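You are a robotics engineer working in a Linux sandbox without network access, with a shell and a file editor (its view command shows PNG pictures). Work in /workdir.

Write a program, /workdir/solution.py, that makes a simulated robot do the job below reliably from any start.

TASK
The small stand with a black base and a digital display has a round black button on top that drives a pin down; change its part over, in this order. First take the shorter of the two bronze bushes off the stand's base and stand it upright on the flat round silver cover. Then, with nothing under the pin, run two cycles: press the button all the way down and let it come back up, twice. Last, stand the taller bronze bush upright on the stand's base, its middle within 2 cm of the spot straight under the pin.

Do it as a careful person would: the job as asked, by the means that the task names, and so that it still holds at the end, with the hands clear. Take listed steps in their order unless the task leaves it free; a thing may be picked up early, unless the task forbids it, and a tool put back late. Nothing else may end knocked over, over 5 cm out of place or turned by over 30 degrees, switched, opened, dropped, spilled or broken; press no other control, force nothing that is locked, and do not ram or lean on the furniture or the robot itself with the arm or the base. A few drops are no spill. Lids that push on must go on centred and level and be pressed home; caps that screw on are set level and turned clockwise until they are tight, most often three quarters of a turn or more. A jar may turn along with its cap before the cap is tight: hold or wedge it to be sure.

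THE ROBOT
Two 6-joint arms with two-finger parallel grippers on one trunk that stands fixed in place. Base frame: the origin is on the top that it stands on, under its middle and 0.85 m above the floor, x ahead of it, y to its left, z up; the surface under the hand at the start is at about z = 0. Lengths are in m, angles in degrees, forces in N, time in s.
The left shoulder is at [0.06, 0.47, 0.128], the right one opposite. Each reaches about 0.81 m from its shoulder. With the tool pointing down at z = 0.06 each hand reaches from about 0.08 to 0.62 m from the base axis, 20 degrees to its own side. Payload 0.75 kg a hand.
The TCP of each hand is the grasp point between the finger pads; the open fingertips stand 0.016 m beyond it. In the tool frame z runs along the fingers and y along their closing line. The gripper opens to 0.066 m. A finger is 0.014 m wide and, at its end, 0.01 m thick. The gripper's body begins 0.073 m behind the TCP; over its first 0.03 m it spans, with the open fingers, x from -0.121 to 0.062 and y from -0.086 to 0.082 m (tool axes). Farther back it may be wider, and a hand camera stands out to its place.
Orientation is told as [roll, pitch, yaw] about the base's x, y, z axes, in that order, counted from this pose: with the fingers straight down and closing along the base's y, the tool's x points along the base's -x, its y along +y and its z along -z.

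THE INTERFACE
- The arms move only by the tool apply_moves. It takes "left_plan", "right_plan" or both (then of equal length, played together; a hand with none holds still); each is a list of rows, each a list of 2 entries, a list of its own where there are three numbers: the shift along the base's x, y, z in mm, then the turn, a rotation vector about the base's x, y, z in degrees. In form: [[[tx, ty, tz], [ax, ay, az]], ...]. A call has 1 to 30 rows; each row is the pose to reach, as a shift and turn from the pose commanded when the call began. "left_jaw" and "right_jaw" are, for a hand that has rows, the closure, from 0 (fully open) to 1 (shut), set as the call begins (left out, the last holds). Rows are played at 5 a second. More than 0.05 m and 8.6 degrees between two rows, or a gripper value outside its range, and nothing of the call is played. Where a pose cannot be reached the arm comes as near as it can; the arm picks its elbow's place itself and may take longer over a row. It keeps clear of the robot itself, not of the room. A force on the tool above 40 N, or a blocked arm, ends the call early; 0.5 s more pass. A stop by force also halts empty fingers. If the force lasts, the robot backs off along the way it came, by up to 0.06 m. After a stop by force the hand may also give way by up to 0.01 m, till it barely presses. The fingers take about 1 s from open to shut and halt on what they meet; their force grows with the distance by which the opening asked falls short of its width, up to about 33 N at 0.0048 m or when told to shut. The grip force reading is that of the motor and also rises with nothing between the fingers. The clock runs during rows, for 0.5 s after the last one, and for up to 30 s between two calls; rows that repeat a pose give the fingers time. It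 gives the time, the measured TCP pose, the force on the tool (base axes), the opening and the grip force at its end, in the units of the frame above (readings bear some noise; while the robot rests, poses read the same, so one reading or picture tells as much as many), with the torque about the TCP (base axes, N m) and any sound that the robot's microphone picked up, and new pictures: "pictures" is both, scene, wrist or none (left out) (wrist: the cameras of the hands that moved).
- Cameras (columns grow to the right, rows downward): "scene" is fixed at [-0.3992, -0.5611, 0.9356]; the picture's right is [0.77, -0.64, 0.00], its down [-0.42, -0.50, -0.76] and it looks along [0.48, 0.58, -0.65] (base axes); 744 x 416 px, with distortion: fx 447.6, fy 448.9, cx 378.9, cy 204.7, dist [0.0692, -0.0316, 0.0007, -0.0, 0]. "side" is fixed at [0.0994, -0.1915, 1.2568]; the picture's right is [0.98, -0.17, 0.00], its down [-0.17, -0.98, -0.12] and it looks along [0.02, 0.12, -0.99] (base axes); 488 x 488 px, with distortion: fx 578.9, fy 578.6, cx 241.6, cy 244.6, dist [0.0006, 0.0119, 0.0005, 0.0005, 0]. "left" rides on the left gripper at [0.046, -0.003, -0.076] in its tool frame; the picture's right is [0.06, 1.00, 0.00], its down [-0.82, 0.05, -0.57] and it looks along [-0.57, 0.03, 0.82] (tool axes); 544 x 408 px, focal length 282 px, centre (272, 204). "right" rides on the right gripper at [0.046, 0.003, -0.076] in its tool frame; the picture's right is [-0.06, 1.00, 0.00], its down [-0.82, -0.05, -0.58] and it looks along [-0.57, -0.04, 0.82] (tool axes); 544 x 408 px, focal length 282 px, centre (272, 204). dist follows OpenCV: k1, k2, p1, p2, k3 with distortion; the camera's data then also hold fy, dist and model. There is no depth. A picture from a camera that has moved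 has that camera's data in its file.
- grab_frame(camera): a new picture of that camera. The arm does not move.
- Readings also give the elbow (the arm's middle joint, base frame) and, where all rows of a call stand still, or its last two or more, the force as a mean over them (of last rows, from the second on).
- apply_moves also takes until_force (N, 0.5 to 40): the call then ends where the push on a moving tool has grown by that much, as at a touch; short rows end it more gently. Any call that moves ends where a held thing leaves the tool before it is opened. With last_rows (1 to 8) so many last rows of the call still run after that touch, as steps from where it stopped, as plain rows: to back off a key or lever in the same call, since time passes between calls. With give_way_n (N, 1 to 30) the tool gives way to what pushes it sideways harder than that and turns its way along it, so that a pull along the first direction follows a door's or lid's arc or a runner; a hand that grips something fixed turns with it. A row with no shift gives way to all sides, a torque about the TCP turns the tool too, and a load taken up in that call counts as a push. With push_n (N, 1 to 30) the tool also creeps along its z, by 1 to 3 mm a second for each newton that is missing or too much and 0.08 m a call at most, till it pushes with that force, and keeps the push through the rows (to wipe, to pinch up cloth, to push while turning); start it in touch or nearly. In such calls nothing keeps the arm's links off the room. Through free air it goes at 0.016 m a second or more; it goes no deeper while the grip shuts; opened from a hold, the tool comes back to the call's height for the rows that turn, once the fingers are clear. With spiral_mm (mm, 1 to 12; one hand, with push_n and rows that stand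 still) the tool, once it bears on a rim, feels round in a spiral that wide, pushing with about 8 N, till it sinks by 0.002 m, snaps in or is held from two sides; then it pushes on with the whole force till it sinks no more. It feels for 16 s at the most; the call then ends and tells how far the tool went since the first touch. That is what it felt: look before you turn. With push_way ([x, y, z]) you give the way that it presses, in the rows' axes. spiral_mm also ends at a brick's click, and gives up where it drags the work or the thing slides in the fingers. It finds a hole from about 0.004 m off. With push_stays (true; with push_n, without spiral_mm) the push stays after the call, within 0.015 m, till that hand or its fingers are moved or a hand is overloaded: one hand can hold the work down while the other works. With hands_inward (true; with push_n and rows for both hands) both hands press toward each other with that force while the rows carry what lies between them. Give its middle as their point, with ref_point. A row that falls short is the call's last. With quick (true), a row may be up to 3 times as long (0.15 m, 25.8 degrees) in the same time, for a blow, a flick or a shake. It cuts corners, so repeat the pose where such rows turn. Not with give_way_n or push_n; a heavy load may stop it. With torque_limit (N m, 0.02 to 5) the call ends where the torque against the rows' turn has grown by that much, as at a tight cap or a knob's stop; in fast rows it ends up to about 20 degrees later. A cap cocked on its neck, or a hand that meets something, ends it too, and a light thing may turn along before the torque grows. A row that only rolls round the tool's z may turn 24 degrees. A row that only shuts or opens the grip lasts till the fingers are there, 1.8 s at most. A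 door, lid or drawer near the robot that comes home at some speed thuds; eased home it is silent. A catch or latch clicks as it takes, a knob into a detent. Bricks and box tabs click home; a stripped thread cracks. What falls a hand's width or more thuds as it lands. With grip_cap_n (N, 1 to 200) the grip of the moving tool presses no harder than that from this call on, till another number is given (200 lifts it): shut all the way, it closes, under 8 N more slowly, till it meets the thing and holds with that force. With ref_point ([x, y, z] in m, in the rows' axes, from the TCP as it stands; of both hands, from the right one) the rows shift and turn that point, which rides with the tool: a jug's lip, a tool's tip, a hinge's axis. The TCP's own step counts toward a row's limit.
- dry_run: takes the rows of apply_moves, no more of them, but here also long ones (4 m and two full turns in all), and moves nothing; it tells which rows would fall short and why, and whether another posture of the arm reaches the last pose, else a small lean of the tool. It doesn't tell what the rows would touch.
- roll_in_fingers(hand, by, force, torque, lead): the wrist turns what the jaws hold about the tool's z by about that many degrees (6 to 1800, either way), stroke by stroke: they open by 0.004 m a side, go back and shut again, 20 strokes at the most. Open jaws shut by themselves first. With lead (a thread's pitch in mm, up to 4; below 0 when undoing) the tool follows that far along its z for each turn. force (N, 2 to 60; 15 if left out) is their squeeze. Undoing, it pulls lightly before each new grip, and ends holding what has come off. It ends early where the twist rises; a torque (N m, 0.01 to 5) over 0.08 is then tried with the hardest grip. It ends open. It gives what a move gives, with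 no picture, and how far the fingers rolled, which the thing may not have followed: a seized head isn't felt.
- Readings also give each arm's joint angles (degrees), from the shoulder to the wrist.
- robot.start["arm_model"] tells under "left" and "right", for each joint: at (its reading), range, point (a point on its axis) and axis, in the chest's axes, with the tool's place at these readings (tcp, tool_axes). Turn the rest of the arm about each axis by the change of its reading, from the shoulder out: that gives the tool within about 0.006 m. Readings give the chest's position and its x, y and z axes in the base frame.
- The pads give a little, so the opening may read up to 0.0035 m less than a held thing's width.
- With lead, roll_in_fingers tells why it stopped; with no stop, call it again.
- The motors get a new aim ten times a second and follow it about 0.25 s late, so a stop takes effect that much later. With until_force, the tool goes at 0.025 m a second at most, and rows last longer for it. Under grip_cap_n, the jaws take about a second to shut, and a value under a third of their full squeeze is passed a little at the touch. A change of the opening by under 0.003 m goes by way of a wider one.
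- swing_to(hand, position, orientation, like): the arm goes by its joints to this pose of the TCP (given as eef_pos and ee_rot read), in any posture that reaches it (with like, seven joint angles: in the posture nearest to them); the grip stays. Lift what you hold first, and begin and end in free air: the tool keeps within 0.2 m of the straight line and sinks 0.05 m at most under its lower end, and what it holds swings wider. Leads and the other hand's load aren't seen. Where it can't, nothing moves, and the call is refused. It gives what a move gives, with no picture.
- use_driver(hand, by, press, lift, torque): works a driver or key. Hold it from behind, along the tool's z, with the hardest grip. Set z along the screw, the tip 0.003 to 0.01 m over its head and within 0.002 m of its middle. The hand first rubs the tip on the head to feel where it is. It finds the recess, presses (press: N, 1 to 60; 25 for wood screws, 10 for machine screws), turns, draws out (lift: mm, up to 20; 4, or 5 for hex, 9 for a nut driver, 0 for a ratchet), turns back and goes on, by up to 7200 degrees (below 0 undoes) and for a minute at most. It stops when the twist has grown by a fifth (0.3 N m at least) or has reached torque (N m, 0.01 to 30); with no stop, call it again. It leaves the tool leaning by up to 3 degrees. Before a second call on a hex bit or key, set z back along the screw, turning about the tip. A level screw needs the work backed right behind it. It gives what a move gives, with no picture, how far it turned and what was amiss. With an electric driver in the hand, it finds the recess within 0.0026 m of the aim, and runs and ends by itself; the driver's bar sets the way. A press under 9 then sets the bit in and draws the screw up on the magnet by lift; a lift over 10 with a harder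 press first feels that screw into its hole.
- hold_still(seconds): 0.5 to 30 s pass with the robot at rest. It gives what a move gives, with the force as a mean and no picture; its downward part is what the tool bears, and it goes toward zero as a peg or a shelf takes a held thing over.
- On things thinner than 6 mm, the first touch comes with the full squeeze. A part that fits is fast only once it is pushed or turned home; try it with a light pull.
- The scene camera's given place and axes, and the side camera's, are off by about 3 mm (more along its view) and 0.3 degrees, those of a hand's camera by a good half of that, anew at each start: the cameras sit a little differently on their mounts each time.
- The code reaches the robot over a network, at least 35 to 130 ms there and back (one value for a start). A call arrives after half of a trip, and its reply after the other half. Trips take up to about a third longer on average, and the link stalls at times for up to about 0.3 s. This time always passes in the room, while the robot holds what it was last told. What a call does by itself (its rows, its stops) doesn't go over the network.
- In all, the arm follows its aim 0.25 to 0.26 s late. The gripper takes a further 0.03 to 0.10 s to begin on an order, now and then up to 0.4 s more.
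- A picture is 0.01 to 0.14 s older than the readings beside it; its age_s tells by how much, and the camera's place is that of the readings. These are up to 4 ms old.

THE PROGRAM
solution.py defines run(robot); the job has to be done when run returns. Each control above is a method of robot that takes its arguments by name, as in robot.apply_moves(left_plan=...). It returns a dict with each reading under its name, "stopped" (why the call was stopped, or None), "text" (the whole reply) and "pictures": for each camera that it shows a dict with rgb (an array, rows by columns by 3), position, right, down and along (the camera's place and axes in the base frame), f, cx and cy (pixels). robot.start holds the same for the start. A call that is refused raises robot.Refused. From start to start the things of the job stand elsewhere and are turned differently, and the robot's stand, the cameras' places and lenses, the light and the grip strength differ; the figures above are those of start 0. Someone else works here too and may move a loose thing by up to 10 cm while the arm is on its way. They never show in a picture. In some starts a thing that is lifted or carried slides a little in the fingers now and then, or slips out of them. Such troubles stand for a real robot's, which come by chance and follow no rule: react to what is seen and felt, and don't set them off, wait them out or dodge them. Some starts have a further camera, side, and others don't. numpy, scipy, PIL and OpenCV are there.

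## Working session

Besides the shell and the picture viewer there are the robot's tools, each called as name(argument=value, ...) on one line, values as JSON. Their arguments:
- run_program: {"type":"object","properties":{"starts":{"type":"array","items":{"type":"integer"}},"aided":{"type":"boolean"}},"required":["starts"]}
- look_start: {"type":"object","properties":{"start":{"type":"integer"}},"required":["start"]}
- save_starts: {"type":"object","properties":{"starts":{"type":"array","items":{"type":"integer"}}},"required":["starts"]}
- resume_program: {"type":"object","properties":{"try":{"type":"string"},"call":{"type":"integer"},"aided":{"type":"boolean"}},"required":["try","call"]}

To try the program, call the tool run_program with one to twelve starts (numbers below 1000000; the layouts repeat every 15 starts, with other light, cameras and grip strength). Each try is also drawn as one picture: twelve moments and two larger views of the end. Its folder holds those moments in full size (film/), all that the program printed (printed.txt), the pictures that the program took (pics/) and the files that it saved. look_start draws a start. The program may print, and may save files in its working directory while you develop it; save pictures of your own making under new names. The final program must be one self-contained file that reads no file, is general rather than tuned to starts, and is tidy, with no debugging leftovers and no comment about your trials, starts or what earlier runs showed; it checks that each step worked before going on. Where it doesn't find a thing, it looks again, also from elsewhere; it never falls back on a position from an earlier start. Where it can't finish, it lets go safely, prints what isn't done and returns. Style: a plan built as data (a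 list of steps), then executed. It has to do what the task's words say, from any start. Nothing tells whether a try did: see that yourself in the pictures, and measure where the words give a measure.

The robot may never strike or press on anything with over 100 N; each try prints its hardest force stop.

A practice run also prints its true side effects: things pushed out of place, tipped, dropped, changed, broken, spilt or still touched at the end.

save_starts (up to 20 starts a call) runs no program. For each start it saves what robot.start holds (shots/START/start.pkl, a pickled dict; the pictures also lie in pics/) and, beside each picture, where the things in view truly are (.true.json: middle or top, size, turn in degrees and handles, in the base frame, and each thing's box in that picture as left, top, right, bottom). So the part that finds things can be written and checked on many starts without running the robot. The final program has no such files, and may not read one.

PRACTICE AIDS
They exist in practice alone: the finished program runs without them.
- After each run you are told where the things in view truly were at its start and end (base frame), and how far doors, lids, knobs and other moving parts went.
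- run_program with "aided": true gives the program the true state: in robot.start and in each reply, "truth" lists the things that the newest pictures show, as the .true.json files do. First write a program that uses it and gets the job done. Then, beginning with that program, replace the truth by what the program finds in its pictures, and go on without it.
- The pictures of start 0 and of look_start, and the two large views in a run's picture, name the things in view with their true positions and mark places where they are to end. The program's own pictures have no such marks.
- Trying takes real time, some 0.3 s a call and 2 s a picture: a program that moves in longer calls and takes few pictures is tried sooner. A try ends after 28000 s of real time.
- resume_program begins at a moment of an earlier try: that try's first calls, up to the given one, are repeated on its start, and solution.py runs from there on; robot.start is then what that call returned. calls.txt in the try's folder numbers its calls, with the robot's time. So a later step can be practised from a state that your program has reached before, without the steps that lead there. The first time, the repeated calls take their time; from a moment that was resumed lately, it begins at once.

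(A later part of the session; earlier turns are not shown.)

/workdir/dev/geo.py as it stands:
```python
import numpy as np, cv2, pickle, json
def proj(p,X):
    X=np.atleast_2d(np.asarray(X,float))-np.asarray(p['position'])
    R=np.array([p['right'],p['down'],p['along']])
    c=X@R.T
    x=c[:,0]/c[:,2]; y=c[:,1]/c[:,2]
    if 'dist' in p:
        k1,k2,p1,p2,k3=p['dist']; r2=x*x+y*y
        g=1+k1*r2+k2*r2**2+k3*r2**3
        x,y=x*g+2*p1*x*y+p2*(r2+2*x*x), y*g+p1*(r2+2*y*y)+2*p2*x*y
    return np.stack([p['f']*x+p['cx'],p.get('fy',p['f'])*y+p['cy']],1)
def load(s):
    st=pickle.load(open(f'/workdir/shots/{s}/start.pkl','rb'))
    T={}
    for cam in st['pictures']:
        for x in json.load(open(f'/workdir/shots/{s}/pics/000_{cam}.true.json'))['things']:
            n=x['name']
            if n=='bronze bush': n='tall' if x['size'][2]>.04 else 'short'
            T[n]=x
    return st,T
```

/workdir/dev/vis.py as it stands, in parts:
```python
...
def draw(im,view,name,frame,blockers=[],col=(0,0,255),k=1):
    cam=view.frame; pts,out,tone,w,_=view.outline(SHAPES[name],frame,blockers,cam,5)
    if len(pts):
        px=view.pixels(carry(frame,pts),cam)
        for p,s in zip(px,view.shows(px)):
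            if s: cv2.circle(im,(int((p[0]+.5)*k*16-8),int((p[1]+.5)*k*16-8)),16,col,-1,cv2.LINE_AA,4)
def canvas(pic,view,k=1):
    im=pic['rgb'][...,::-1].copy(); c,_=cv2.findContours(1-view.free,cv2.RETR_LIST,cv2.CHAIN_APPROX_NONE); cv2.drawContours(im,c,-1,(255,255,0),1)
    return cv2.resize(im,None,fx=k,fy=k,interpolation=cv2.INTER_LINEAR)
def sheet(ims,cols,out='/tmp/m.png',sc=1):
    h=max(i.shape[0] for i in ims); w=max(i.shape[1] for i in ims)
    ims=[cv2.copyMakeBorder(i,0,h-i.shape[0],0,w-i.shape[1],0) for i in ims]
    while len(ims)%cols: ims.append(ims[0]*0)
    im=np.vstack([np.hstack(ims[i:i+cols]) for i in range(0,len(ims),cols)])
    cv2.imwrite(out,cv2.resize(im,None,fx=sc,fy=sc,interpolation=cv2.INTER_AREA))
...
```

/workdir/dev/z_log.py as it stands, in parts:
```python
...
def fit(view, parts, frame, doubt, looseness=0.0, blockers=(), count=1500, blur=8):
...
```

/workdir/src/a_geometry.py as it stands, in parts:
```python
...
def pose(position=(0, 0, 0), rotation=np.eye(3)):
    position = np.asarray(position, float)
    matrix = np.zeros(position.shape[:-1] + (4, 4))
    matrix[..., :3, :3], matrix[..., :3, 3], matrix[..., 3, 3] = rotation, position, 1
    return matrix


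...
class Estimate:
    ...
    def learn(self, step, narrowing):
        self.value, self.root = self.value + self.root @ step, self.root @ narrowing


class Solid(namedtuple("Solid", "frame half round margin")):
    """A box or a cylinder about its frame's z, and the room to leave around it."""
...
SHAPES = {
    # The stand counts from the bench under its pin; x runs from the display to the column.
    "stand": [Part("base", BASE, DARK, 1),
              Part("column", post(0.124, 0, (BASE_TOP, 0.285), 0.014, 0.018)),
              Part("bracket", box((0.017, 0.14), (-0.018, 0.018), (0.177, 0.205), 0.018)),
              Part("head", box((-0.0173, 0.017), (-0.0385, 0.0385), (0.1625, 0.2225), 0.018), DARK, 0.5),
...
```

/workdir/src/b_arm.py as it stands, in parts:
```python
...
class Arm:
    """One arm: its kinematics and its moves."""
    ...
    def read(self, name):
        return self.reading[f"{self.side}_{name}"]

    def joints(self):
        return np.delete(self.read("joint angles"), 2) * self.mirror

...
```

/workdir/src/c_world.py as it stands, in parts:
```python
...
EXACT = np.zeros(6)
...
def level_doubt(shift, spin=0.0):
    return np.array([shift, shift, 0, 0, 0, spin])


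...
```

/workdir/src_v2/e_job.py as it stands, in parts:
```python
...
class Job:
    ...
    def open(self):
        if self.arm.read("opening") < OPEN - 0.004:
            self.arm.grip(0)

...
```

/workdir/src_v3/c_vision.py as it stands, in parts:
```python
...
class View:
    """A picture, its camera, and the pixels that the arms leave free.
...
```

run_program(starts=[6,9,13,14], aided=true)

```text
start 6: the program ran to its end; ended at 237 s after 106 calls; force stops 0; side effects: none; picture: runs/020_start6/film.png
truly, at the start (base frame, m): bronze bush middle [0.33, 0.073, 0.061], turned -90.0 degrees; bearing cover middle [0.151, 0.032, 0.006], turned -12.0 degrees; gauge plunger middle [0.333, 0.073, 0.203], slid to -0.0 (shut 0.0, open 0.07); bronze bush middle [0.054, 0.165, 0.025], turned -176.0 degrees; gauge table top [0.333, 0.073, 0.045], turned 180.0 degrees; metal ring middle [0.39, 0.425, 0.135], turned -100.0 degrees; thirtieth bench conveyor roller middle [0.39, 0.478, 0.044], turned to -0.0 degrees (shut 0.0, open 360.0); thirty-first bench conveyor roller middle [0.39, 0.432, 0.044], turned to -0.0 degrees (shut 0.0, open 360.0); twenty-ninth bench conveyor roller middle [0.39, 0.524, 0.044], turned to -0.0 degrees (shut 0.0, open 360.0); thirty-second bench conveyor roller middle [0.39, 0.387, 0.044], turned to -0.0 degrees (shut 0.0, open 360.0); tare button middle [0.207, -0.397, 0.042], slid to -0.0 (shut 0.0, open 0.002); twenty-eighth bench conveyor roller middle [0.39, 0.57, 0.044], turned to 0.0 degrees (shut 0.0, open 360.0); thirty-third bench conveyor roller middle [0.39, 0.341, 0.044], turned to -0.0 degrees (shut 0.0, open 360.0); twenty-seventh bench conveyor roller middle [0.39, 0.615, 0.044], turned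 to 0.0 degrees (shut 0.0, open 360.0); bench scale middle [0.372, -0.322, 0.03], turned -90.0 degrees; metal ring middle [0.39, 0.75, 0.135], turned -86.0 degrees
truly, at the end (base frame, m): bronze bush middle [0.151, 0.028, 0.028], turned -126.0 degrees; bearing cover middle [0.151, 0.032, 0.006], turned -12.0 degrees; gauge plunger middle [0.333, 0.073, 0.203], slid to -0.0 (shut 0.0, open 0.07); bronze bush middle [0.054, 0.165, 0.025], turned -176.0 degrees; gauge table top [0.333, 0.073, 0.045], turned 180.0 degrees; metal ring middle [0.39, 0.425, 0.135], turned -100.0 degrees; tare button middle [0.207, -0.397, 0.042], slid to -0.0 (shut 0.0, open 0.002); thirtieth bench conveyor roller middle [0.39, 0.478, 0.044], turned to -0.0 degrees (shut 0.0, open 360.0); thirty-first bench conveyor roller middle [0.39, 0.432, 0.044], turned to -0.0 degrees (shut 0.0, open 360.0); twenty-ninth bench conveyor roller middle [0.39, 0.524, 0.044], turned to -0.0 degrees (shut 0.0, open 360.0); metal ring middle [0.39, 0.75, 0.135], turned -86.0 degrees; thirty-second bench conveyor roller middle [0.39, 0.387, 0.044], turned to -0.0 degrees (shut 0.0, open 360.0); twenty-eighth bench conveyor roller middle [0.39, 0.57, 0.044], turned to 0.0 degrees (shut 0.0, open 360.0); thirty-third bench conveyor roller middle [0.39, 0.341, 0.044], turned to -0.0 degrees (shut 0.0, open 360.0); twenty-seventh bench conveyor roller middle [0.39, 0.615, 0.044], turned to 0.0 degrees (shut 0.0, open 360.0)
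truly, parts that move: gauge plunger slides from 0 (shut) to 70 (open) mm: -0 at the start, -0 to -0 on the way, -0 at the end; thirtieth bench conveyor roller turns from 0 (shut) to 360 (open) degrees: -0 at the start, -0 to -0 on the way, -0 at the end; thirty-first bench conveyor roller turns from 0 (shut) to 360 (open) degrees: -0 at the start, -0 to -0 on the way, -0 at the end; twenty-ninth bench conveyor roller turns from 0 (shut) to 360 (open) degrees: -0 at the start, -0 to -0 on the way, -0 at the end; thirty-second bench conveyor roller turns from 0 (shut) to 360 (open) degrees: -0 at the start, -0 to -0 on the way, -0 at the end; tare button slides from 0 (shut) to 2 (open) mm: -0 at the start, -0 to -0 on the way, -0 at the end; twenty-eighth bench conveyor roller turns from 0 (shut) to 360 (open) degrees: 0 at the start, 0 to 0 on the way, 0 at the end; thirty-third bench conveyor roller turns from 0 (shut) to 360 (open) degrees: -0 at the start, -0 to -0 on the way, -0 at the end
spot [-0.04  0.04] set up: True
Trouble: there is no way to take the shorter bush
Trouble: there is no way to take the shorter bush
Trouble: there is no way to take the shorter bush
spot [0.064 0.044] set up: False
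truly at [-28.  54.  61.]
moved: True True

start 9: the program ran to its end; ended at 243 s after 116 calls; force stops 0; side effects: none; picture: runs/020_start9/film.png
truly, at the start (base frame, m): bronze bush middle [0.33, -0.17, 0.061], turned -90.0 degrees; bearing cover middle [0.088, -0.186, 0.006], turned 175.0 degrees; gauge plunger middle [0.333, -0.17, 0.203], slid to -0.0 (shut 0.0, open 0.07); bronze bush middle [0.127, -0.069, 0.025], turned -48.0 degrees; gauge table top [0.333, -0.17, 0.045], turned 180.0 degrees; metal ring middle [0.39, 0.55, 0.135], turned -86.0 degrees; twenty-sixth bench conveyor roller middle [0.39, 0.461, 0.044], turned to 0.0 degrees (shut 0.0, open 360.0); twenty-fifth bench conveyor roller middle [0.39, 0.507, 0.044], turned to 0.0 degrees (shut 0.0, open 360.0); twenty-seventh bench conveyor roller middle [0.39, 0.415, 0.044], turned to 0.0 degrees (shut 0.0, open 360.0); twenty-fourth bench conveyor roller middle [0.39, 0.553, 0.044], turned to 0.0 degrees (shut 0.0, open 360.0); twenty-eighth bench conveyor roller middle [0.39, 0.37, 0.044], turned to 0.0 degrees (shut 0.0, open 360.0); metal ring middle [0.39, 0.225, 0.135], turned -100.0 degrees; bench scale middle [0.372, -0.565, 0.03], turned -90.0 degrees; twenty-third bench conveyor roller middle [0.39, 0.598, 0.044], turned to 0.0 degrees (shut 0.0, open 360.0); twenty-ninth bench conveyor roller middle [0.39, 0.324, 0.044], turned to -0.0 degrees (shut 0.0, open 360.0); tare button middle [0.207, -0.64, 0.042], slid to -0.0 (shut 0.0, open 0.002)
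truly, at the end (base frame, m): bronze bush middle [0.091, -0.183, 0.028], turned -97.0 degrees; bearing cover middle [0.088, -0.186, 0.006], turned 175.0 degrees; gauge plunger middle [0.333, -0.17, 0.203], slid to -0.0 (shut 0.0, open 0.07); bronze bush middle [0.127, -0.069, 0.025], turned -48.0 degrees; gauge table top [0.333, -0.17, 0.045], turned 180.0 degrees; metal ring middle [0.39, 0.55, 0.135], turned -86.0 degrees; twenty-sixth bench conveyor roller middle [0.39, 0.461, 0.044], turned to 0.0 degrees (shut 0.0, open 360.0); twenty-fifth bench conveyor roller middle [0.39, 0.507, 0.044], turned to 0.0 degrees (shut 0.0, open 360.0); twenty-seventh bench conveyor roller middle [0.39, 0.415, 0.044], turned to 0.0 degrees (shut 0.0, open 360.0); twenty-fourth bench conveyor roller middle [0.39, 0.553, 0.044], turned to 0.0 degrees (shut 0.0, open 360.0); twenty-eighth bench conveyor roller middle [0.39, 0.37, 0.044], turned to 0.0 degrees (shut 0.0, open 360.0); metal ring middle [0.39, 0.225, 0.135], turned -100.0 degrees; twenty-third bench conveyor roller middle [0.39, 0.598, 0.044], turned to 0.0 degrees (shut 0.0, open 360.0); twenty-ninth bench conveyor roller middle [0.39, 0.324, 0.044], turned to -0.0 degrees (shut 0.0, open 360.0); twenty-second bench conveyor roller middle [0.39, 0.644, 0.044], turned to 0.0 degrees (shut 0.0, open 360.0); thirtieth bench conveyor roller middle [0.39, 0.278, 0.044], turned to -0.0 degrees (shut 0.0, open 360.0)
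truly, parts that move: gauge plunger slides from 0 (shut) to 70 (open) mm: -0 at the start, -0 to -0 on the way, -0 at the end; twenty-sixth bench conveyor roller turns from 0 (shut) to 360 (open) degrees: 0 at the start, 0 to 0 on the way, 0 at the end; twenty-fifth bench conveyor roller turns from 0 (shut) to 360 (open) degrees: 0 at the start, 0 to 0 on the way, 0 at the end; twenty-seventh bench conveyor roller turns from 0 (shut) to 360 (open) degrees: 0 at the start, 0 to 0 on the way, 0 at the end; twenty-fourth bench conveyor roller turns from 0 (shut) to 360 (open) degrees: 0 at the start, 0 to 0 on the way, 0 at the end; twenty-eighth bench conveyor roller turns from 0 (shut) to 360 (open) degrees: 0 at the start, 0 to 0 on the way, 0 at the end; twenty-third bench conveyor roller turns from 0 (shut) to 360 (open) degrees: 0 at the start, 0 to 0 on the way, 0 at the end; twenty-ninth bench conveyor roller turns from 0 (shut) to 360 (open) degrees: -0 at the start, -0 to -0 on the way, -0 at the end
spot [-0.04  0.04] set up: True
Trouble: there is no way to take the shorter bush
Trouble: there is no way to take the shorter bush
Trouble: there is no way to take the shorter bush
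spot [0.069 0.023] set up: False
truly at [-38.  41.  61.]
Trouble: the shorter bush lies otherwise than planned
moved: True True

start 13: the program ran to its end; ended at 277 s after 113 calls; force stops 0; side effects: none; picture: runs/020_start13/film.png
truly, at the start (base frame, m): bronze bush middle [0.33, -0.029, 0.061], turned -90.0 degrees; bearing cover middle [0.108, -0.133, 0.006], turned -170.0 degrees; gauge plunger middle [0.333, -0.029, 0.203], slid to -0.0 (shut 0.0, open 0.07); bronze bush middle [0.138, 0.192, 0.025], turned 26.0 degrees; gauge table top [0.333, -0.029, 0.045], turned 180.0 degrees; metal ring middle [0.39, 0.325, 0.135], turned -100.0 degrees; metal ring middle [0.39, 0.65, 0.135], turned -86.0 degrees; twenty-eighth bench conveyor roller middle [0.39, 0.47, 0.044], turned to 0.0 degrees (shut 0.0, open 360.0); twenty-ninth bench conveyor roller middle [0.39, 0.424, 0.044], turned to -0.0 degrees (shut 0.0, open 360.0); twenty-seventh bench conveyor roller middle [0.39, 0.515, 0.044], turned to 0.0 degrees (shut 0.0, open 360.0); tare button middle [0.207, -0.499, 0.042], slid to -0.0 (shut 0.0, open 0.002); bench scale middle [0.372, -0.424, 0.03], turned -90.0 degrees; thirtieth bench conveyor roller middle [0.39, 0.378, 0.044], turned to -0.0 degrees (shut 0.0, open 360.0); twenty-sixth bench conveyor roller middle [0.39, 0.561, 0.044], turned to 0.0 degrees (shut 0.0, open 360.0); thirty-first bench conveyor roller middle [0.39, 0.332, 0.044], turned to -0.0 degrees (shut 0.0, open 360.0); twenty-fifth bench conveyor roller middle [0.39, 0.607, 0.044], turned to 0.0 degrees (shut 0.0, open 360.0)
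truly, at the end (base frame, m): bronze bush middle [0.095, -0.107, 0.028], turned -80.0 degrees; bearing cover middle [0.108, -0.133, 0.006], turned -170.0 degrees; gauge plunger middle [0.333, -0.029, 0.203], slid to -0.0 (shut 0.0, open 0.07); bronze bush middle [0.138, 0.192, 0.025], turned 26.0 degrees; gauge table top [0.333, -0.029, 0.045], turned -180.0 degrees; metal ring middle [0.39, 0.325, 0.135], turned -100.0 degrees; metal ring middle [0.39, 0.65, 0.135], turned -86.0 degrees; twenty-eighth bench conveyor roller middle [0.39, 0.47, 0.044], turned to 0.0 degrees (shut 0.0, open 360.0); twenty-seventh bench conveyor roller middle [0.39, 0.515, 0.044], turned to 0.0 degrees (shut 0.0, open 360.0); twenty-ninth bench conveyor roller middle [0.39, 0.424, 0.044], turned to -0.0 degrees (shut 0.0, open 360.0); twenty-sixth bench conveyor roller middle [0.39, 0.561, 0.044], turned to 0.0 degrees (shut 0.0, open 360.0); thirtieth bench conveyor roller middle [0.39, 0.378, 0.044], turned to -0.0 degrees (shut 0.0, open 360.0); twenty-fifth bench conveyor roller middle [0.39, 0.607, 0.044], turned to 0.0 degrees (shut 0.0, open 360.0); thirty-first bench conveyor roller middle [0.39, 0.332, 0.044], turned to -0.0 degrees (shut 0.0, open 360.0); twenty-fourth bench conveyor roller middle [0.39, 0.653, 0.044], turned to 0.0 degrees (shut 0.0, open 360.0); thirty-second bench conveyor roller middle [0.39, 0.287, 0.044], turned to -0.0 degrees (shut 0.0, open 360.0)
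truly, parts that move: gauge plunger slides from 0 (shut) to 70 (open) mm: -0 at the start, -0 to -0 on the way, -0 at the end; twenty-eighth bench conveyor roller turns from 0 (shut) to 360 (open) degrees: 0 at the start, 0 to 0 on the way, 0 at the end; twenty-ninth bench conveyor roller turns from 0 (shut) to 360 (open) degrees: -0 at the start, -0 to -0 on the way, -0 at the end; twenty-seventh bench conveyor roller turns from 0 (shut) to 360 (open) degrees: 0 at the start, 0 to 0 on the way, 0 at the end; tare button slides from 0 (shut) to 2 (open) mm: -0 at the start, -0 to -0 on the way, -0 at the end; thirtieth bench conveyor roller turns from 0 (shut) to 360 (open) degrees: -0 at the start, -0 to -0 on the way, -0 at the end; twenty-sixth bench conveyor roller turns from 0 (shut) to 360 (open) degrees: 0 at the start, 0 to 0 on the way, 0 at the end; thirty-first bench conveyor roller turns from 0 (shut) to 360 (open) degrees: -0 at the start, -0 to -0 on the way, -0 at the end
Trouble: the shorter bush lies otherwise than planned
spot [ 0.08 -0.03] set up: True
truly at [ 81. -21.  61.]
moved: True True

start 14: the program ran to its end; ended at 210 s after 99 calls; force stops 0; side effects: none; picture: runs/020_start14/film.png
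truly, at the start (base frame, m): bronze bush middle [0.33, -0.185, 0.061], turned -90.0 degrees; bearing cover middle [0.109, -0.218, 0.006], turned -134.0 degrees; gauge plunger middle [0.333, -0.185, 0.203], slid to -0.0 (shut 0.0, open 0.07); bronze bush middle [0.161, -0.061, 0.025], turned -112.0 degrees; gauge table top [0.333, -0.185, 0.045], turned 180.0 degrees; metal ring middle [0.39, 0.55, 0.135], turned -86.0 degrees; twenty-sixth bench conveyor roller middle [0.39, 0.461, 0.044], turned to 0.0 degrees (shut 0.0, open 360.0); twenty-fifth bench conveyor roller middle [0.39, 0.507, 0.044], turned to 0.0 degrees (shut 0.0, open 360.0); twenty-seventh bench conveyor roller middle [0.39, 0.415, 0.044], turned to 0.0 degrees (shut 0.0, open 360.0); twenty-fourth bench conveyor roller middle [0.39, 0.553, 0.044], turned to 0.0 degrees (shut 0.0, open 360.0); twenty-eighth bench conveyor roller middle [0.39, 0.37, 0.044], turned to 0.0 degrees (shut 0.0, open 360.0); metal ring middle [0.39, 0.225, 0.135], turned -100.0 degrees; bench scale middle [0.372, -0.58, 0.03], turned -90.0 degrees; twenty-third bench conveyor roller middle [0.39, 0.598, 0.044], turned to 0.0 degrees (shut 0.0, open 360.0); twenty-ninth bench conveyor roller middle [0.39, 0.324, 0.044], turned to -0.0 degrees (shut 0.0, open 360.0); twenty-second bench conveyor roller middle [0.39, 0.644, 0.044], turned to 0.0 degrees (shut 0.0, open 360.0)
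truly, at the end (base frame, m): bronze bush middle [0.114, -0.22, 0.028], turned -107.0 degrees; bearing cover middle [0.109, -0.218, 0.006], turned -134.0 degrees; gauge plunger middle [0.333, -0.185, 0.203], slid to -0.0 (shut 0.0, open 0.07); bronze bush middle [0.161, -0.061, 0.025], turned -112.0 degrees; gauge table top [0.333, -0.185, 0.045], turned -180.0 degrees; metal ring middle [0.39, 0.55, 0.135], turned -86.0 degrees; twenty-sixth bench conveyor roller middle [0.39, 0.461, 0.044], turned to 0.0 degrees (shut 0.0, open 360.0); twenty-fifth bench conveyor roller middle [0.39, 0.507, 0.044], turned to 0.0 degrees (shut 0.0, open 360.0); twenty-seventh bench conveyor roller middle [0.39, 0.415, 0.044], turned to 0.0 degrees (shut 0.0, open 360.0); twenty-fourth bench conveyor roller middle [0.39, 0.553, 0.044], turned to 0.0 degrees (shut 0.0, open 360.0); twenty-eighth bench conveyor roller middle [0.39, 0.37, 0.044], turned to 0.0 degrees (shut 0.0, open 360.0); metal ring middle [0.39, 0.225, 0.135], turned -100.0 degrees; twenty-third bench conveyor roller middle [0.39, 0.598, 0.044], turned to 0.0 degrees (shut 0.0, open 360.0); twenty-ninth bench conveyor roller middle [0.39, 0.324, 0.044], turned to -0.0 degrees (shut 0.0, open 360.0); twenty-second bench conveyor roller middle [0.39, 0.644, 0.044], turned to 0.0 degrees (shut 0.0, open 360.0); thirtieth bench conveyor roller middle [0.39, 0.278, 0.044], turned to -0.0 degrees (shut 0.0, open 360.0)
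truly, parts that move: gauge plunger slides from 0 (shut) to 70 (open) mm: -0 at the start, -0 to 1.2 on the way, -0 at the end; twenty-sixth bench conveyor roller turns from 0 (shut) to 360 (open) degrees: 0 at the start, 0 to 0 on the way, 0 at the end; twenty-fifth bench conveyor roller turns from 0 (shut) to 360 (open) degrees: 0 at the start, 0 to 0 on the way, 0 at the end; twenty-seventh bench conveyor roller turns from 0 (shut) to 360 (open) degrees: 0 at the start, 0 to 0 on the way, 0 at the end; twenty-fourth bench conveyor roller turns from 0 (shut) to 360 (open) degrees: 0 at the start, 0 to 0 on the way, 0 at the end; twenty-eighth bench conveyor roller turns from 0 (shut) to 360 (open) degrees: 0 at the start, 0 to 0 on the way, 0 at the end; twenty-third bench conveyor roller turns from 0 (shut) to 360 (open) degrees: 0 at the start, 0 to 0 on the way, 0 at the end; twenty-ninth bench conveyor roller turns from 0 (shut) to 360 (open) degrees: -0 at the start, -0 to -0 on the way, -0 at the end
spot [0.085 0.04 ] set up: True
truly at [88. 35. 61.]
moved: True True
```

```bash
cd /workdir; python3 dev/sum.py 020 e | cut -c1-300
```

```text
020_start13 
  PICK short right r0.79 h0. l63. [3:st.82 sh.89(-1,3,0)] [4:sh.83(-2,4,0)] 
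  RECOVER <run_path>.Trouble: the shorter bush lies otherwise than planned 
  PICK short right r0.53 h70. l63. [7:st.48 sh.86(-1,-1,0)] [8:sh.83(-1,-1,0)] [9:sh.78(-1,-2,0)] [10:sh.84(-1,-1,0)] 
  PUT None h60. l63. [13:sh.73(-2,-1,1) st.60] [14:sh.87(-1,-1,1)] [15:sh.88(-1,-1,-0)] lowe0.6 [16:st.60 sh.79(-2,-2,0)] 
  RECOVER ------ afresh 
  PICK short right r0.69 h70. l55. [21:st.77 sh.82(-4,-3,0)] [22:sh.75(-4,-3,0)] [23:sh.72(-3,-3,0)] [24:sh.82(-3,-3,0)] 
  PUT cover h100. l55. [27:sh.82(-1,-1,-1) co.84(-2,0,0)] [28:sh.80(-2,-0,-0) co.66(-2,1,0)] [31:sh.77(-2,0,-1)] lowe-0.9 [32:sh.91(-2,-3,0) co.62(-2,0,0)]
020_start14 
  PICK short right* r0.47 h0. l55. [3:st.84 sh.88(2,0,0)] [4:sh.86(2,1,0)] [5:sh.81(2,1,0)] [6:sh.84(2,1,-0)] 
  PUT None h-40. l55. [9:sh.86(-3,3,-1)] [10:sh.87(-2,4,-0)] [11:sh.87(-2,4,0)] lowe-0.1 [12:st.86 sh.85(-3,4,0)] 
  RECOVER ------ afresh 
  PICK short right* r0.36 h-55. l48. [17:st.88 sh.81(2,-1,0)] [18:sh.84(2,-1,0)] [19:sh.80(3,-0,0)] [20:sh.78(3,0,0)] 
  PUT cover h-35. l48. [23:sh.80(6,-2,1)] SLID4.9 [23:co.94(4,-2,0)] [24:sh.81(4,-0,-1) co.93(5,-2,0)] [25:sh.79(4,-1,-0)] lowe-0.9 [26:st.94 sh.92(2,-1,0) co.93(3,-2,0)]
020_start6 
  PICK short right* r0.77 h20. l70. [3:st.68 sh.87(-9,5,0)] [4:sh.80(-9,6,0)] [5:sh.80(-7,6,0)] [6:sh.81(-8,6,-0)] 
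  PUT None h55. l70. [9:sh.88(-10,2,-3) st.77] [10:sh.84(-11,-5,-5)] [11:sh.84(-11,-5,-4)] lowe-3.0 [12:st.69 sh.76(-13,-10,0)] 
  RECOVER <run_path>.Trouble: there is no way to take the shorter bush 
  RECOVER <run_path>.Trouble: there is no way to take the shorter bush 
  RECOVER <run_path>.Trouble: there is no way to take the shorter bush 
  RECOVER ------ afresh 
  PICK short left* r0.31 h15. l48. [23:st.71 sh.86(0,5,0)] [24:sh.82(0,6,0)] [25:sh.76(-0,6,0)] [26:sh.73(-1,6,0)] 
  PUT cover h-55. l48. [29:sh.85(2,5,1) co.94(1,4,0)] [30:sh.65(1,5,-0) co.94(1,4,0)] [31:sh.76(1,5,-0)] lowe0.1 [32:sh.91(1,5,0) co.91(2,4,0)]
020_start9 
  PICK short right r0.79 h0. l63. [3:st.85 sh.89(-2,-2,0)] [4:sh.81(-2,-2,0)] [5:sh.87(-2,-2,0)] [6:sh.86(-1,-2,-0)] 
  PUT None h0. l63. [9:sh.75(-3,0,-0) st.70] [10:sh.80(-2,-0,1)] [11:sh.84(-1,-2,1)] lowe0.4 [12:st.84 sh.87(-3,-2,0)] 
  RECOVER <run_path>.Trouble: there is no way to take the shorter bush 
  RECOVER <run_path>.Trouble: there is no way to take the shorter bush 
  RECOVER <run_path>.Trouble: there is no way to take the shorter bush 
  RECOVER ------ afresh 
  PICK short right r0.79 h0. l63. [23:st.84 sh.85(-2,-2,0)] [24:sh.79(5,-5,0)] 
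  RECOVER <run_path>.Trouble: the shorter bush lies otherwise than planned 
  PICK short right r0.79 h20. l63. [27:st.73 sh.86(-0,-1,0)] [28:sh.78(-2,-2,0)] [29:sh.87(-1,-2,0)] [30:sh.86(-1,-2,1)] 
  PUT cover h10. l63. [33:sh.89(-8,3,-2) st.75 co.57(-10,-3,0)] [36:sh.89(-6,2,-0) co.63(-3,1,0)] [39:sh.90(-4,2,-0)] lowe-0.9 [40:st.68 sh.80(-5,-1,0) co.71(-2,0,0)]
```

```bash
cd /workdir; awk '/RECOVER/{exit} {print}' runs/020_start6/log.txt | grep -v "^ grip\|may_go\|^ swing" | cut -c1-135 | awk '!/^ go/ || NR%3==0' | head -80; python3 dev/ov.py runs/020_start6 2 1 3 9 12 22
```

```text
SURVEY
pic 1 scene t=-1.0
   fit foot   F sc 0.83 seen 1.00 at [0. 0. 0.] d [0. 0. 0.] tilt 0 step 1.1
pic 2 side t=-1.0
   fit foot   F sc 0.74 seen 1.00 at [0. 0. 0.] d [0. 0. 0.] tilt 0 step 0.2
   fit stand  F sc 0.64 seen 1.00 at [0.331 0.079 0.   ] d [-19.5  79.    0. ] tilt 0 ERR [-2.5  6.   0. ]
   fit stand  F sc 0.65 seen 1.00 at [0.33  0.079 0.   ] d [-0.2  0.3  0. ] tilt 0 ERR [-2.7  6.2  0. ]
   fit cover  F sc 0.95 seen 1.00 at [0.15  0.034 0.   ] d [29.9 34.1  0. ] tilt 0 ERR [-1.1  2.1  0. ]
   fit cover  F sc 0.95 seen 1.00 at [0.15  0.034 0.   ] d [ 0.1 -0.   0. ] tilt 0 ERR [-1.   2.1  0. ]
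   fit cover  F sc 0.96 seen 1.00 at [0.152 0.031 0.   ] d [31.9 31.2  0. ] tilt 0 ERR [ 0.9 -0.8  0. ]
   fit cover  F sc 0.96 seen 1.00 at [0.152 0.031 0.   ] d [ 0. -0.  0.] tilt 0 ERR [ 0.9 -0.9  0. ]
   fit short  F sc 0.83 seen 1.00 at [0.327 0.078 0.061] d [-1.3  0.9  0. ] tilt 0 ERR [-2.8  4.6  0. ]
   fit short  F sc 0.45 seen 0.60 at [0.33  0.071 0.061] d [ 0.4 11.8  0. ] tilt 0 ERR [-0.1 -2.4  0. ]
   fit tall   F sc 0.85 seen 1.00 at [0.051 0.17  0.025] d [ 1.2 -0.6  0. ] tilt 0 ERR [-2.8  4.8  0. ]
   fit tall   F sc 0.75 seen 1.00 at [0.056 0.161 0.025] d [-1.1  1.   0. ] tilt 0 ERR [ 2.3 -3.9  0. ]
   fit tall   F sc 0.31 seen 0.61 at [0.491 0.096 0.025] d [-5.2 16.1  0. ] tilt 0 ERR [437.  -69.2   0. ]
   fit tall   F sc 0.32 seen 1.00 at [ 0.221 -0.218  0.025] d [  8.9 -10.4   0. ] tilt 0 ERR [ 167.  -382.8    0. ]
   fit green button F sc 0.87 seen 1.00 at [0.209 0.19  0.   ] d [   3.9 -139.6    0. ] tilt 0
   fit green button F sc 0.79 seen 1.00 at [0.211 0.187 0.   ] d [   5.4 -142.6    0. ] tilt 0
   places {'stand': array([0.33 , 0.079, 0.   ]), 'cover': array([0.151, 0.033, 0.   ]), 'short': array([0.329, 0.074, 0.061]), 'tall':
 travel True [ 90.3  26.7  94.2 109.1 -59.8 -69.3] F [-0.8, -13.8, 1.3] t=29.4
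PICK short right* r0.77 [ 0.321  0.071  0.076 20.    70.   ]
LOOK ('short',) {'arrived': True}
pic 3 right t=-1.0
   fit stand  W sc 0.68 seen 0.81 at [0.33  0.079 0.   ] d [0. 0. 0.] tilt 0 step 1.5 ERR [-2.7  6.2  0. ]
   fit stand  W sc 0.68 seen 0.81 at [0.33  0.079 0.   ] d [0. 0. 0.] tilt 0 step 1.6 ERR [-2.7  6.2  0. ]
   fit stand  W sc 0.68 seen 0.81 at [0.33  0.079 0.   ] d [0. 0. 0.] tilt 0 step 1.9 ERR [-2.7  6.2  0. ]
   fit short  W sc 0.87 seen 1.00 at [0.321 0.078 0.061] d [-7.5  3.8  0. ] tilt 0 step 0.6 ERR [-8.9  4.9  0. ]
   offsets [-0.6  0.3 -0.6  0.   3.3  0.2]
 go r [ 0.26   0.056  0.097 20.    70.   ] miss [-1.1  1.1  1.6] F [-1.1, -12.6, 3.1] t=37.7
LOOK ('short',) {'arrived': False}
pic 4 right t=-1.0
   fit short  W sc 0.80 seen 1.00 at [0.321 0.079 0.061] d [-0.2  0.7  0. ] tilt 0 step 0.6 ERR [-9.2  5.6  0. ]
   offsets [-0.7  0.1 -0.7  0.1  3.2  0. ]
 go r [ 0.274  0.062  0.093 20.223 70.338] miss [0.7 0.8 0.8] F [-3.0, -13.8, 4.0] t=40.1
 go r [ 0.297  0.07   0.083 20.056 70.084] miss [ 0.5  0.2 -0. ] F [-3.0, -14.4, 3.9] t=43.0
LOOK ('short',) {'arrived': False}
pic 5 right t=-1.0
   fit short  W sc 0.80 seen 1.00 at [0.323 0.079 0.061] d [2.1 0.2 0. ] tilt 0 step 0.6 ERR [-7.1  5.8  0. ]
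   offsets [-0.6 -0.1 -0.7  0.2  3.3 -0.1]
 go r [ 0.309  0.075  0.079 20.074 70.022] miss [ 0.2  0.  -0.5] F [-2.8, -13.4, 4.2] t=45.4
pic 6 right t=-1.0
   fit short  W sc 0.81 seen 0.77 at [0.304 0.071 0.061] d [ 0.1  0.7 -0.4] tilt 1 ERR [-7.6  6.  -0.3]
   hold [11.5  0.7 13.6] slid 0.8 tilt 0.6
 go r [ 0.213  0.039  0.115 20.    70.   ] miss [-0.5 -0.5 -0.6] F [0.9, 16.0, -8.8] t=53.1
SURVEY
pic 7 scene t=-1.0
pic 8 side t=-1.0
   fit stand  F sc 0.62 seen 0.94 at [0.33  0.079 0.   ] d [0. 0. 0.] tilt 0 ERR [-2.7  6.2  0. ]
   fit cover  F sc 0.94 seen 0.89 at [0.148 0.036 0.   ] d [-3.4  3.3  0. ] tilt 0 ERR [-3.5  3.9  0. ]
   fit cover  F sc 0.88 seen 0.33 at [0.152 0.031 0.   ] d [ 1.1 -1.7  0. ] tilt 0 ERR [ 1.1 -1.1  0. ]
   fit tall   F sc 0.86 seen 1.00 at [0.052 0.169 0.025] d [-2.   3.5  0. ] tilt 0 ERR [-2.3  4.   0. ]
   fit tall   F sc 0.74 seen 0.97 at [0.056 0.162 0.025] d [ 2.  -3.7  0. ] tilt 0 ERR [ 1.7 -3.2  0. ]
   places {'stand': array([0.33 , 0.079, 0.   ]), 'cover': array([0.151, 0.033, 0.   ]), 'tall': array([0.054, 0.165, 0.025])} lost set
 travel True [ 80.9  15.4 121.3  47.1 -36.2 -32.2] F [1.0, 13.7, -10.3] t=63.2
PUT None [ 0.285  0.112  0.076 55.    70.   ]
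LOOK (None,) {'arrived': True}
pic 9 right t=-1.0
   fit short  W sc 0.88 seen 0.77 at [0.229 0.032 0.102] d [ 0.4 -0.1  0. ] tilt 1 ERR [-9.5  2.1 -3.3]
   hold [11.4  0.3 13.7] slid 0.4 tilt 0.8
   fit stand  W sc 0.76 seen 0.54 at [0.33  0.079 0.   ] d [0. 0. 0.] tilt 0 step 1.9 ERR [-2.7  6.2  0. ]
   fit stand  W sc 0.77 seen 0.54 at [0.33  0.079 0.   ] d [0. 0. 0.] tilt 0 step 2.7 ERR [-2.7  6.2  0. ]
   fit stand  W sc 0.75 seen 0.54 at [0.33  0.079 0.   ] d [0. 0. 0.] tilt 0 step 2.8 ERR [-2.7  6.2  0. ]
   offsets [-0.6 -1.1  0.8  0.2  3.5 -0.1]
LOOK (None,) {'arrived': False}
pic 10 right t=-1.0
   fit short  W sc 0.84 seen 0.77 at [0.258 0.073 0.084] d [-0.1  0.4 -0.2] tilt 1 ERR [-10.8  -5.2  -4.8]
   hold [11.5  0.6 13.9] slid 0.5 tilt 0.3
   offsets [-0.6 -1.1  0.8  0.2  3.5 -0.1]
LOOK () {}
pic 11 right t=-1.0
   fit short  W sc 0.84 seen 0.77 at [0.278 0.104 0.066] d [-0.2 -0.4  0.2] tilt 1 ERR [-10.6  -5.3  -3.8]
   hold [11.5  0.5 13.5] slid 0.5 tilt 0.5
   offsets [-0.6 -1.1  0.8  0.2  3.5 -0.1]
 go r [ 0.286  0.112  0.077 55.    70.   ] miss [ 1.5 -0.4  1.1] F [-3.5, -11.8, 3.5] t=74.0
 go r [ 0.286  0.112  0.068 55.    70.   ] miss [2.2 0.4 5. ] F [-3.9, -12.1, 6.0] t=76.9
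 lower -> -3.0
LOOK ('short', None) {'arrived': True}
pic 12 right t=-1.0
   fit stand  W sc 0.67 seen 0.65 at [0.33  0.079 0.   ] d [0. 0. 0.] tilt 0 step 1.4 ERR [-2.7  6.2  0. ]Traceback (most recent call last):
  File "/workdir/dev/ov.py", line 14, in <module>
    st,L=entries(sys.argv[1]); ims=[]; k=float(sys.argv[3])
         ~~~~~~~^^^^^^^^^^^^^
  File "/workdir/dev/ov.py", line 4, in entries
    D=pickle.load(open(glob.glob(f'runs/{run}*/log.pkl')[0],'rb')); return D['start'],{e['n']:e for e in D['log']}
                       ~~~~~~~~~~~~~~~~~~~~~~~~~~~~~~~~~^^^
IndexError: list index out of range
```

View /tmp/m.png

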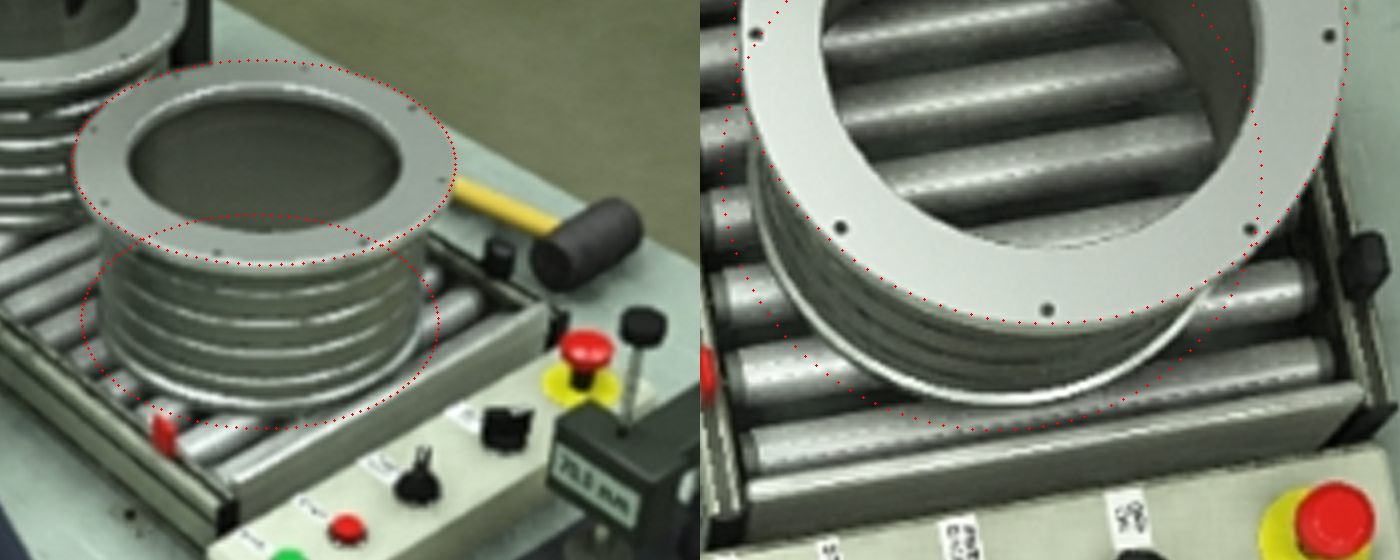

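```bash
cd /workdir; python3 dev/ov.py 020_start6 2 1.2 3 9 12 23
```

```text
(no output)
```

View /tmp/m.png

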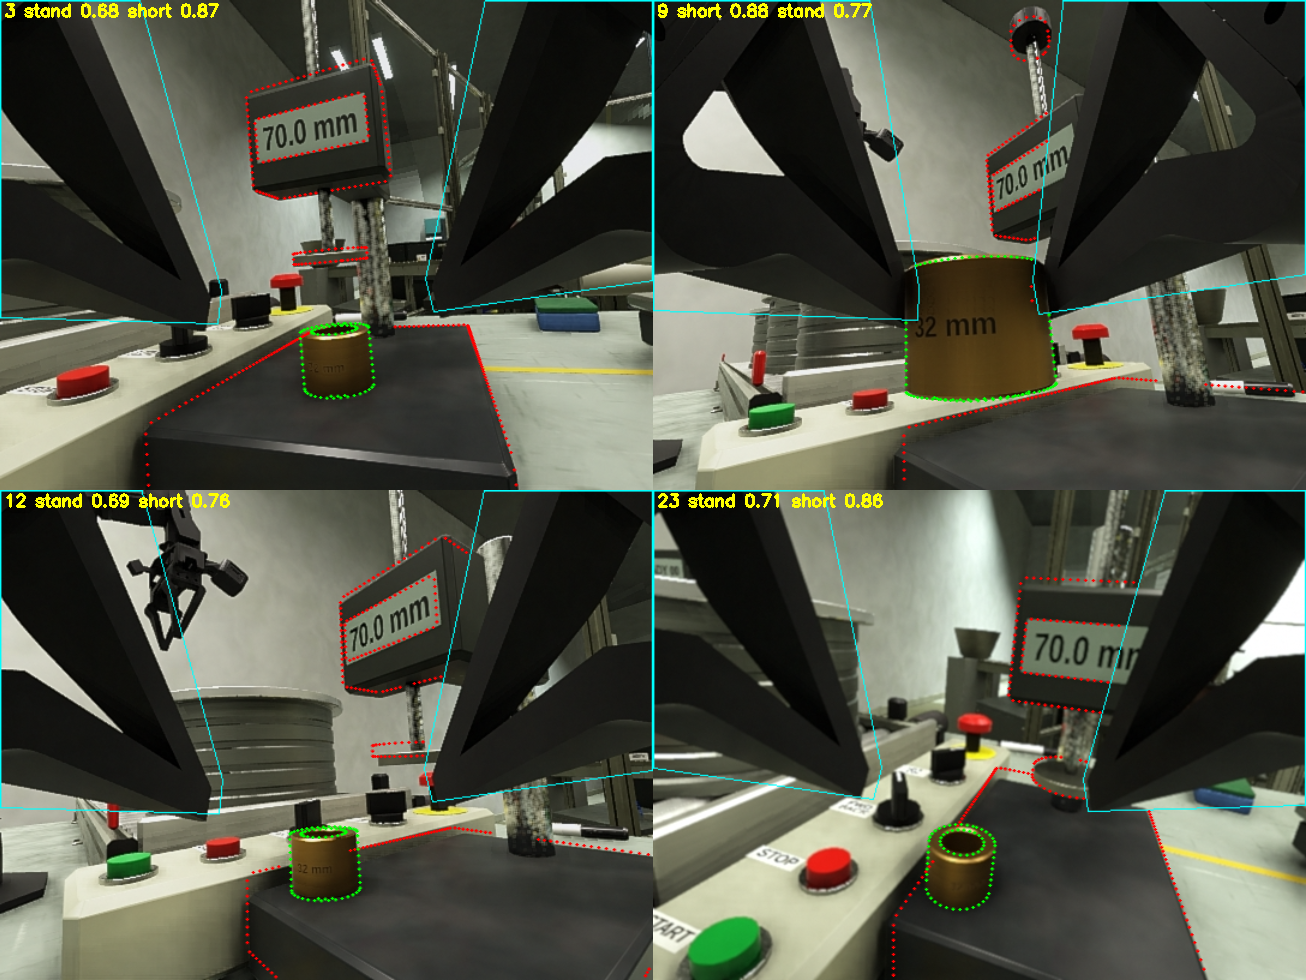

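```bash
cd /workdir; cat dev/ov.py; cat > dev/t_refit.py <<'EOF'
exec(open('dev/vis.py').read())
def entries(run):
    D=pickle.load(open(glob.glob(f'runs/{run}*/log.pkl')[0],'rb')); return D['start'],{e['n']:e for e in D['log']}
def rebuild(st,e,f):
    A=[Arm(types.SimpleNamespace(start=st),x) for x in('right','left')]
    a=A[e['cam']=='left']; a.reading=e['reads'][e['cam']=='left']; a.offsets.value=f['value']; a.offsets.root=f['root']
    return a,View(e['pic'],a.offsets,a)
if __name__=='__main__' and len(sys.argv)>2:
  st,L=entries(sys.argv[1]); ims=[]
  for n in map(int,sys.argv[2:]):
    e=L[n]; f=next(f for f in e['fits'] if f['name']=='stand'); a,v=rebuild(st,e,f); bl=[Solid(*b) for b in f['blockers']]
    print(n,'prior',f['value'].round(1),np.sqrt(np.diag(f['root']@f['root'].T)).round(2),a.joints())
    for mode in('asis','wide','truewide'):
        a,v=rebuild(st,e,f); fr=f['frame0']
        if mode!='asis': a.offsets.root=np.diag(Arm.OFFSET)
        if mode=='truewide': fr=pose(e['truth']['stand'])
        for it in range(1 if mode=='asis' else 3):
            r=a.offsets.root; s=fit(v,SHAPES['stand'],fr,EXACT,1,bl,3000,10 if it==0 else 5); v.learn(s); a.offsets.root=r
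        rel=np.linalg.inv(fr)@v.frame
        b=fit(v,SHAPES['short'],pose(e['truth']['short']),level_doubt(.012),0,[],500,8)
        print('  ',mode,'%.2f'%s.score,a.offsets.value.round(1),'cam rel',(rel[:3,3]*1000).round(1),'bush err rel',((b.frame[:3,3]-fr[:3,3]-e['truth']['short']+e['truth']['stand'])*1000).round(1))
        if mode!='wide':
            im=canvas(e['pic'],v,1.2); draw(im,v,'stand',fr,bl,k=1.2); ims.append(im)
  sheet(ims,2)
EOF
OMP_NUM_THREADS=1 python3 dev/t_refit.py 020_start6 3 12
```

```text
# usage: ov.py run cols scale n n n ...   overlays of logged fits
exec(open('dev/vis.py').read())
def entries(run):
    D=pickle.load(open(glob.glob(f'runs/{run}*/log.pkl')[0],'rb')); return D['start'],{e['n']:e for e in D['log']}
def arms_of(st,e):
    A=arms_for(st,st)
    for a,r in zip(A,e['reads']): a.reading=r; a.bend=int(np.sign(a.joints()[4]))
    return A
def view_of(st,e,f=None):
    A=arms_of(st,e); car={a.side:a for a in A}.get(e['cam']); est=car.offsets if car else Estimate(FIXED_CAMERA_DOUBT)
    if f and 'value' in f: est.value,est.root=f['value'],f['root']
    return View(e['pic'],est,car)
if __name__=='__main__' and sys.argv[0].endswith('ov.py'):
    st,L=entries(sys.argv[1]); ims=[]; k=float(sys.argv[3])
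    for n in map(int,sys.argv[4:]):
        e=L[n]; im=canvas(e['pic'],view_of(st,e),k); best={}
        for f in e['fits']:
            key=(f['name'],f['doubt'][2]>0 and f['doubt'][3]>0)
            if f['name'] in SHAPES and (key not in best or f['fit'][0]>best[key]['fit'][0]): best[key]=f
        txt=str(n)
        for f in best.values():
            v=view_of(st,e,f); v.learn(Sighting(*f['fit'])); draw(im,v,f['name'],f['fit'][2],[Solid(*b) for b in f['blockers']],dict(stand=(0,0,255),cover=(255,0,255)).get(f['name'],(0,255,0)),k); txt+=' %s %.2f'%(f['name'],f['fit'][0])
        if e['cam'] in('left','right'): im=np.ascontiguousarray(im[::-1,::-1])
        cv2.putText(im,txt,(4,16),0,.55,(0,255,255),2); ims.append(im)
    sheet(ims,int(sys.argv[2]))
3 prior [0. 0. 0. 0. 0. 0.] [1.47 1.   1.   2.61 2.42 3.13] [ 90.3  26.7  94.2 109.1 -59.8 -69.3]
   asis 0.68 [-0.6  0.3 -0.5 -0.1  3.2  0.4] cam rel [-193.7  -65.8  111.8] bush err rel [-6.6 -1.6  0. ]
   wide 0.68 [-0.7  0.2 -0.7  0.2  3.4 -0. ] cam rel [-193.   -65.7  112.9] bush err rel [-4.8 -1.2  0. ]
   truewide 0.68 [-1.  -0.3  0.1  0.4  3.2  0.1] cam rel [-193.7  -63.1  113.9] bush err rel [-4.  -0.5  0. ]
12 prior [-0.6 -1.1  0.8  0.2  3.5 -0.1] [0.53 0.73 0.71 1.24 1.05 1.24] [ 79.9  14.2 116.   69.3 -25.5 -55.5]
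   asis 0.62 [-0.7 -0.6  0.6 -0.5  2.8 -0.6] cam rel [-155.1 -127.5  111.2] bush err rel [-12.6 -21.1   0. ]
   wide 0.72 [-0.3 -1.   0.3  1.5  4.1  0.7] cam rel [-162.3 -124.8  114.1] bush err rel [-19.4 -16.9   0. ]
   truewide 0.73 [-0.1 -1.4  1.   2.4  2.9  0.2] cam rel [-164.8 -122.1  114. ] bush err rel [-18.4 -16.1   0. ]
```

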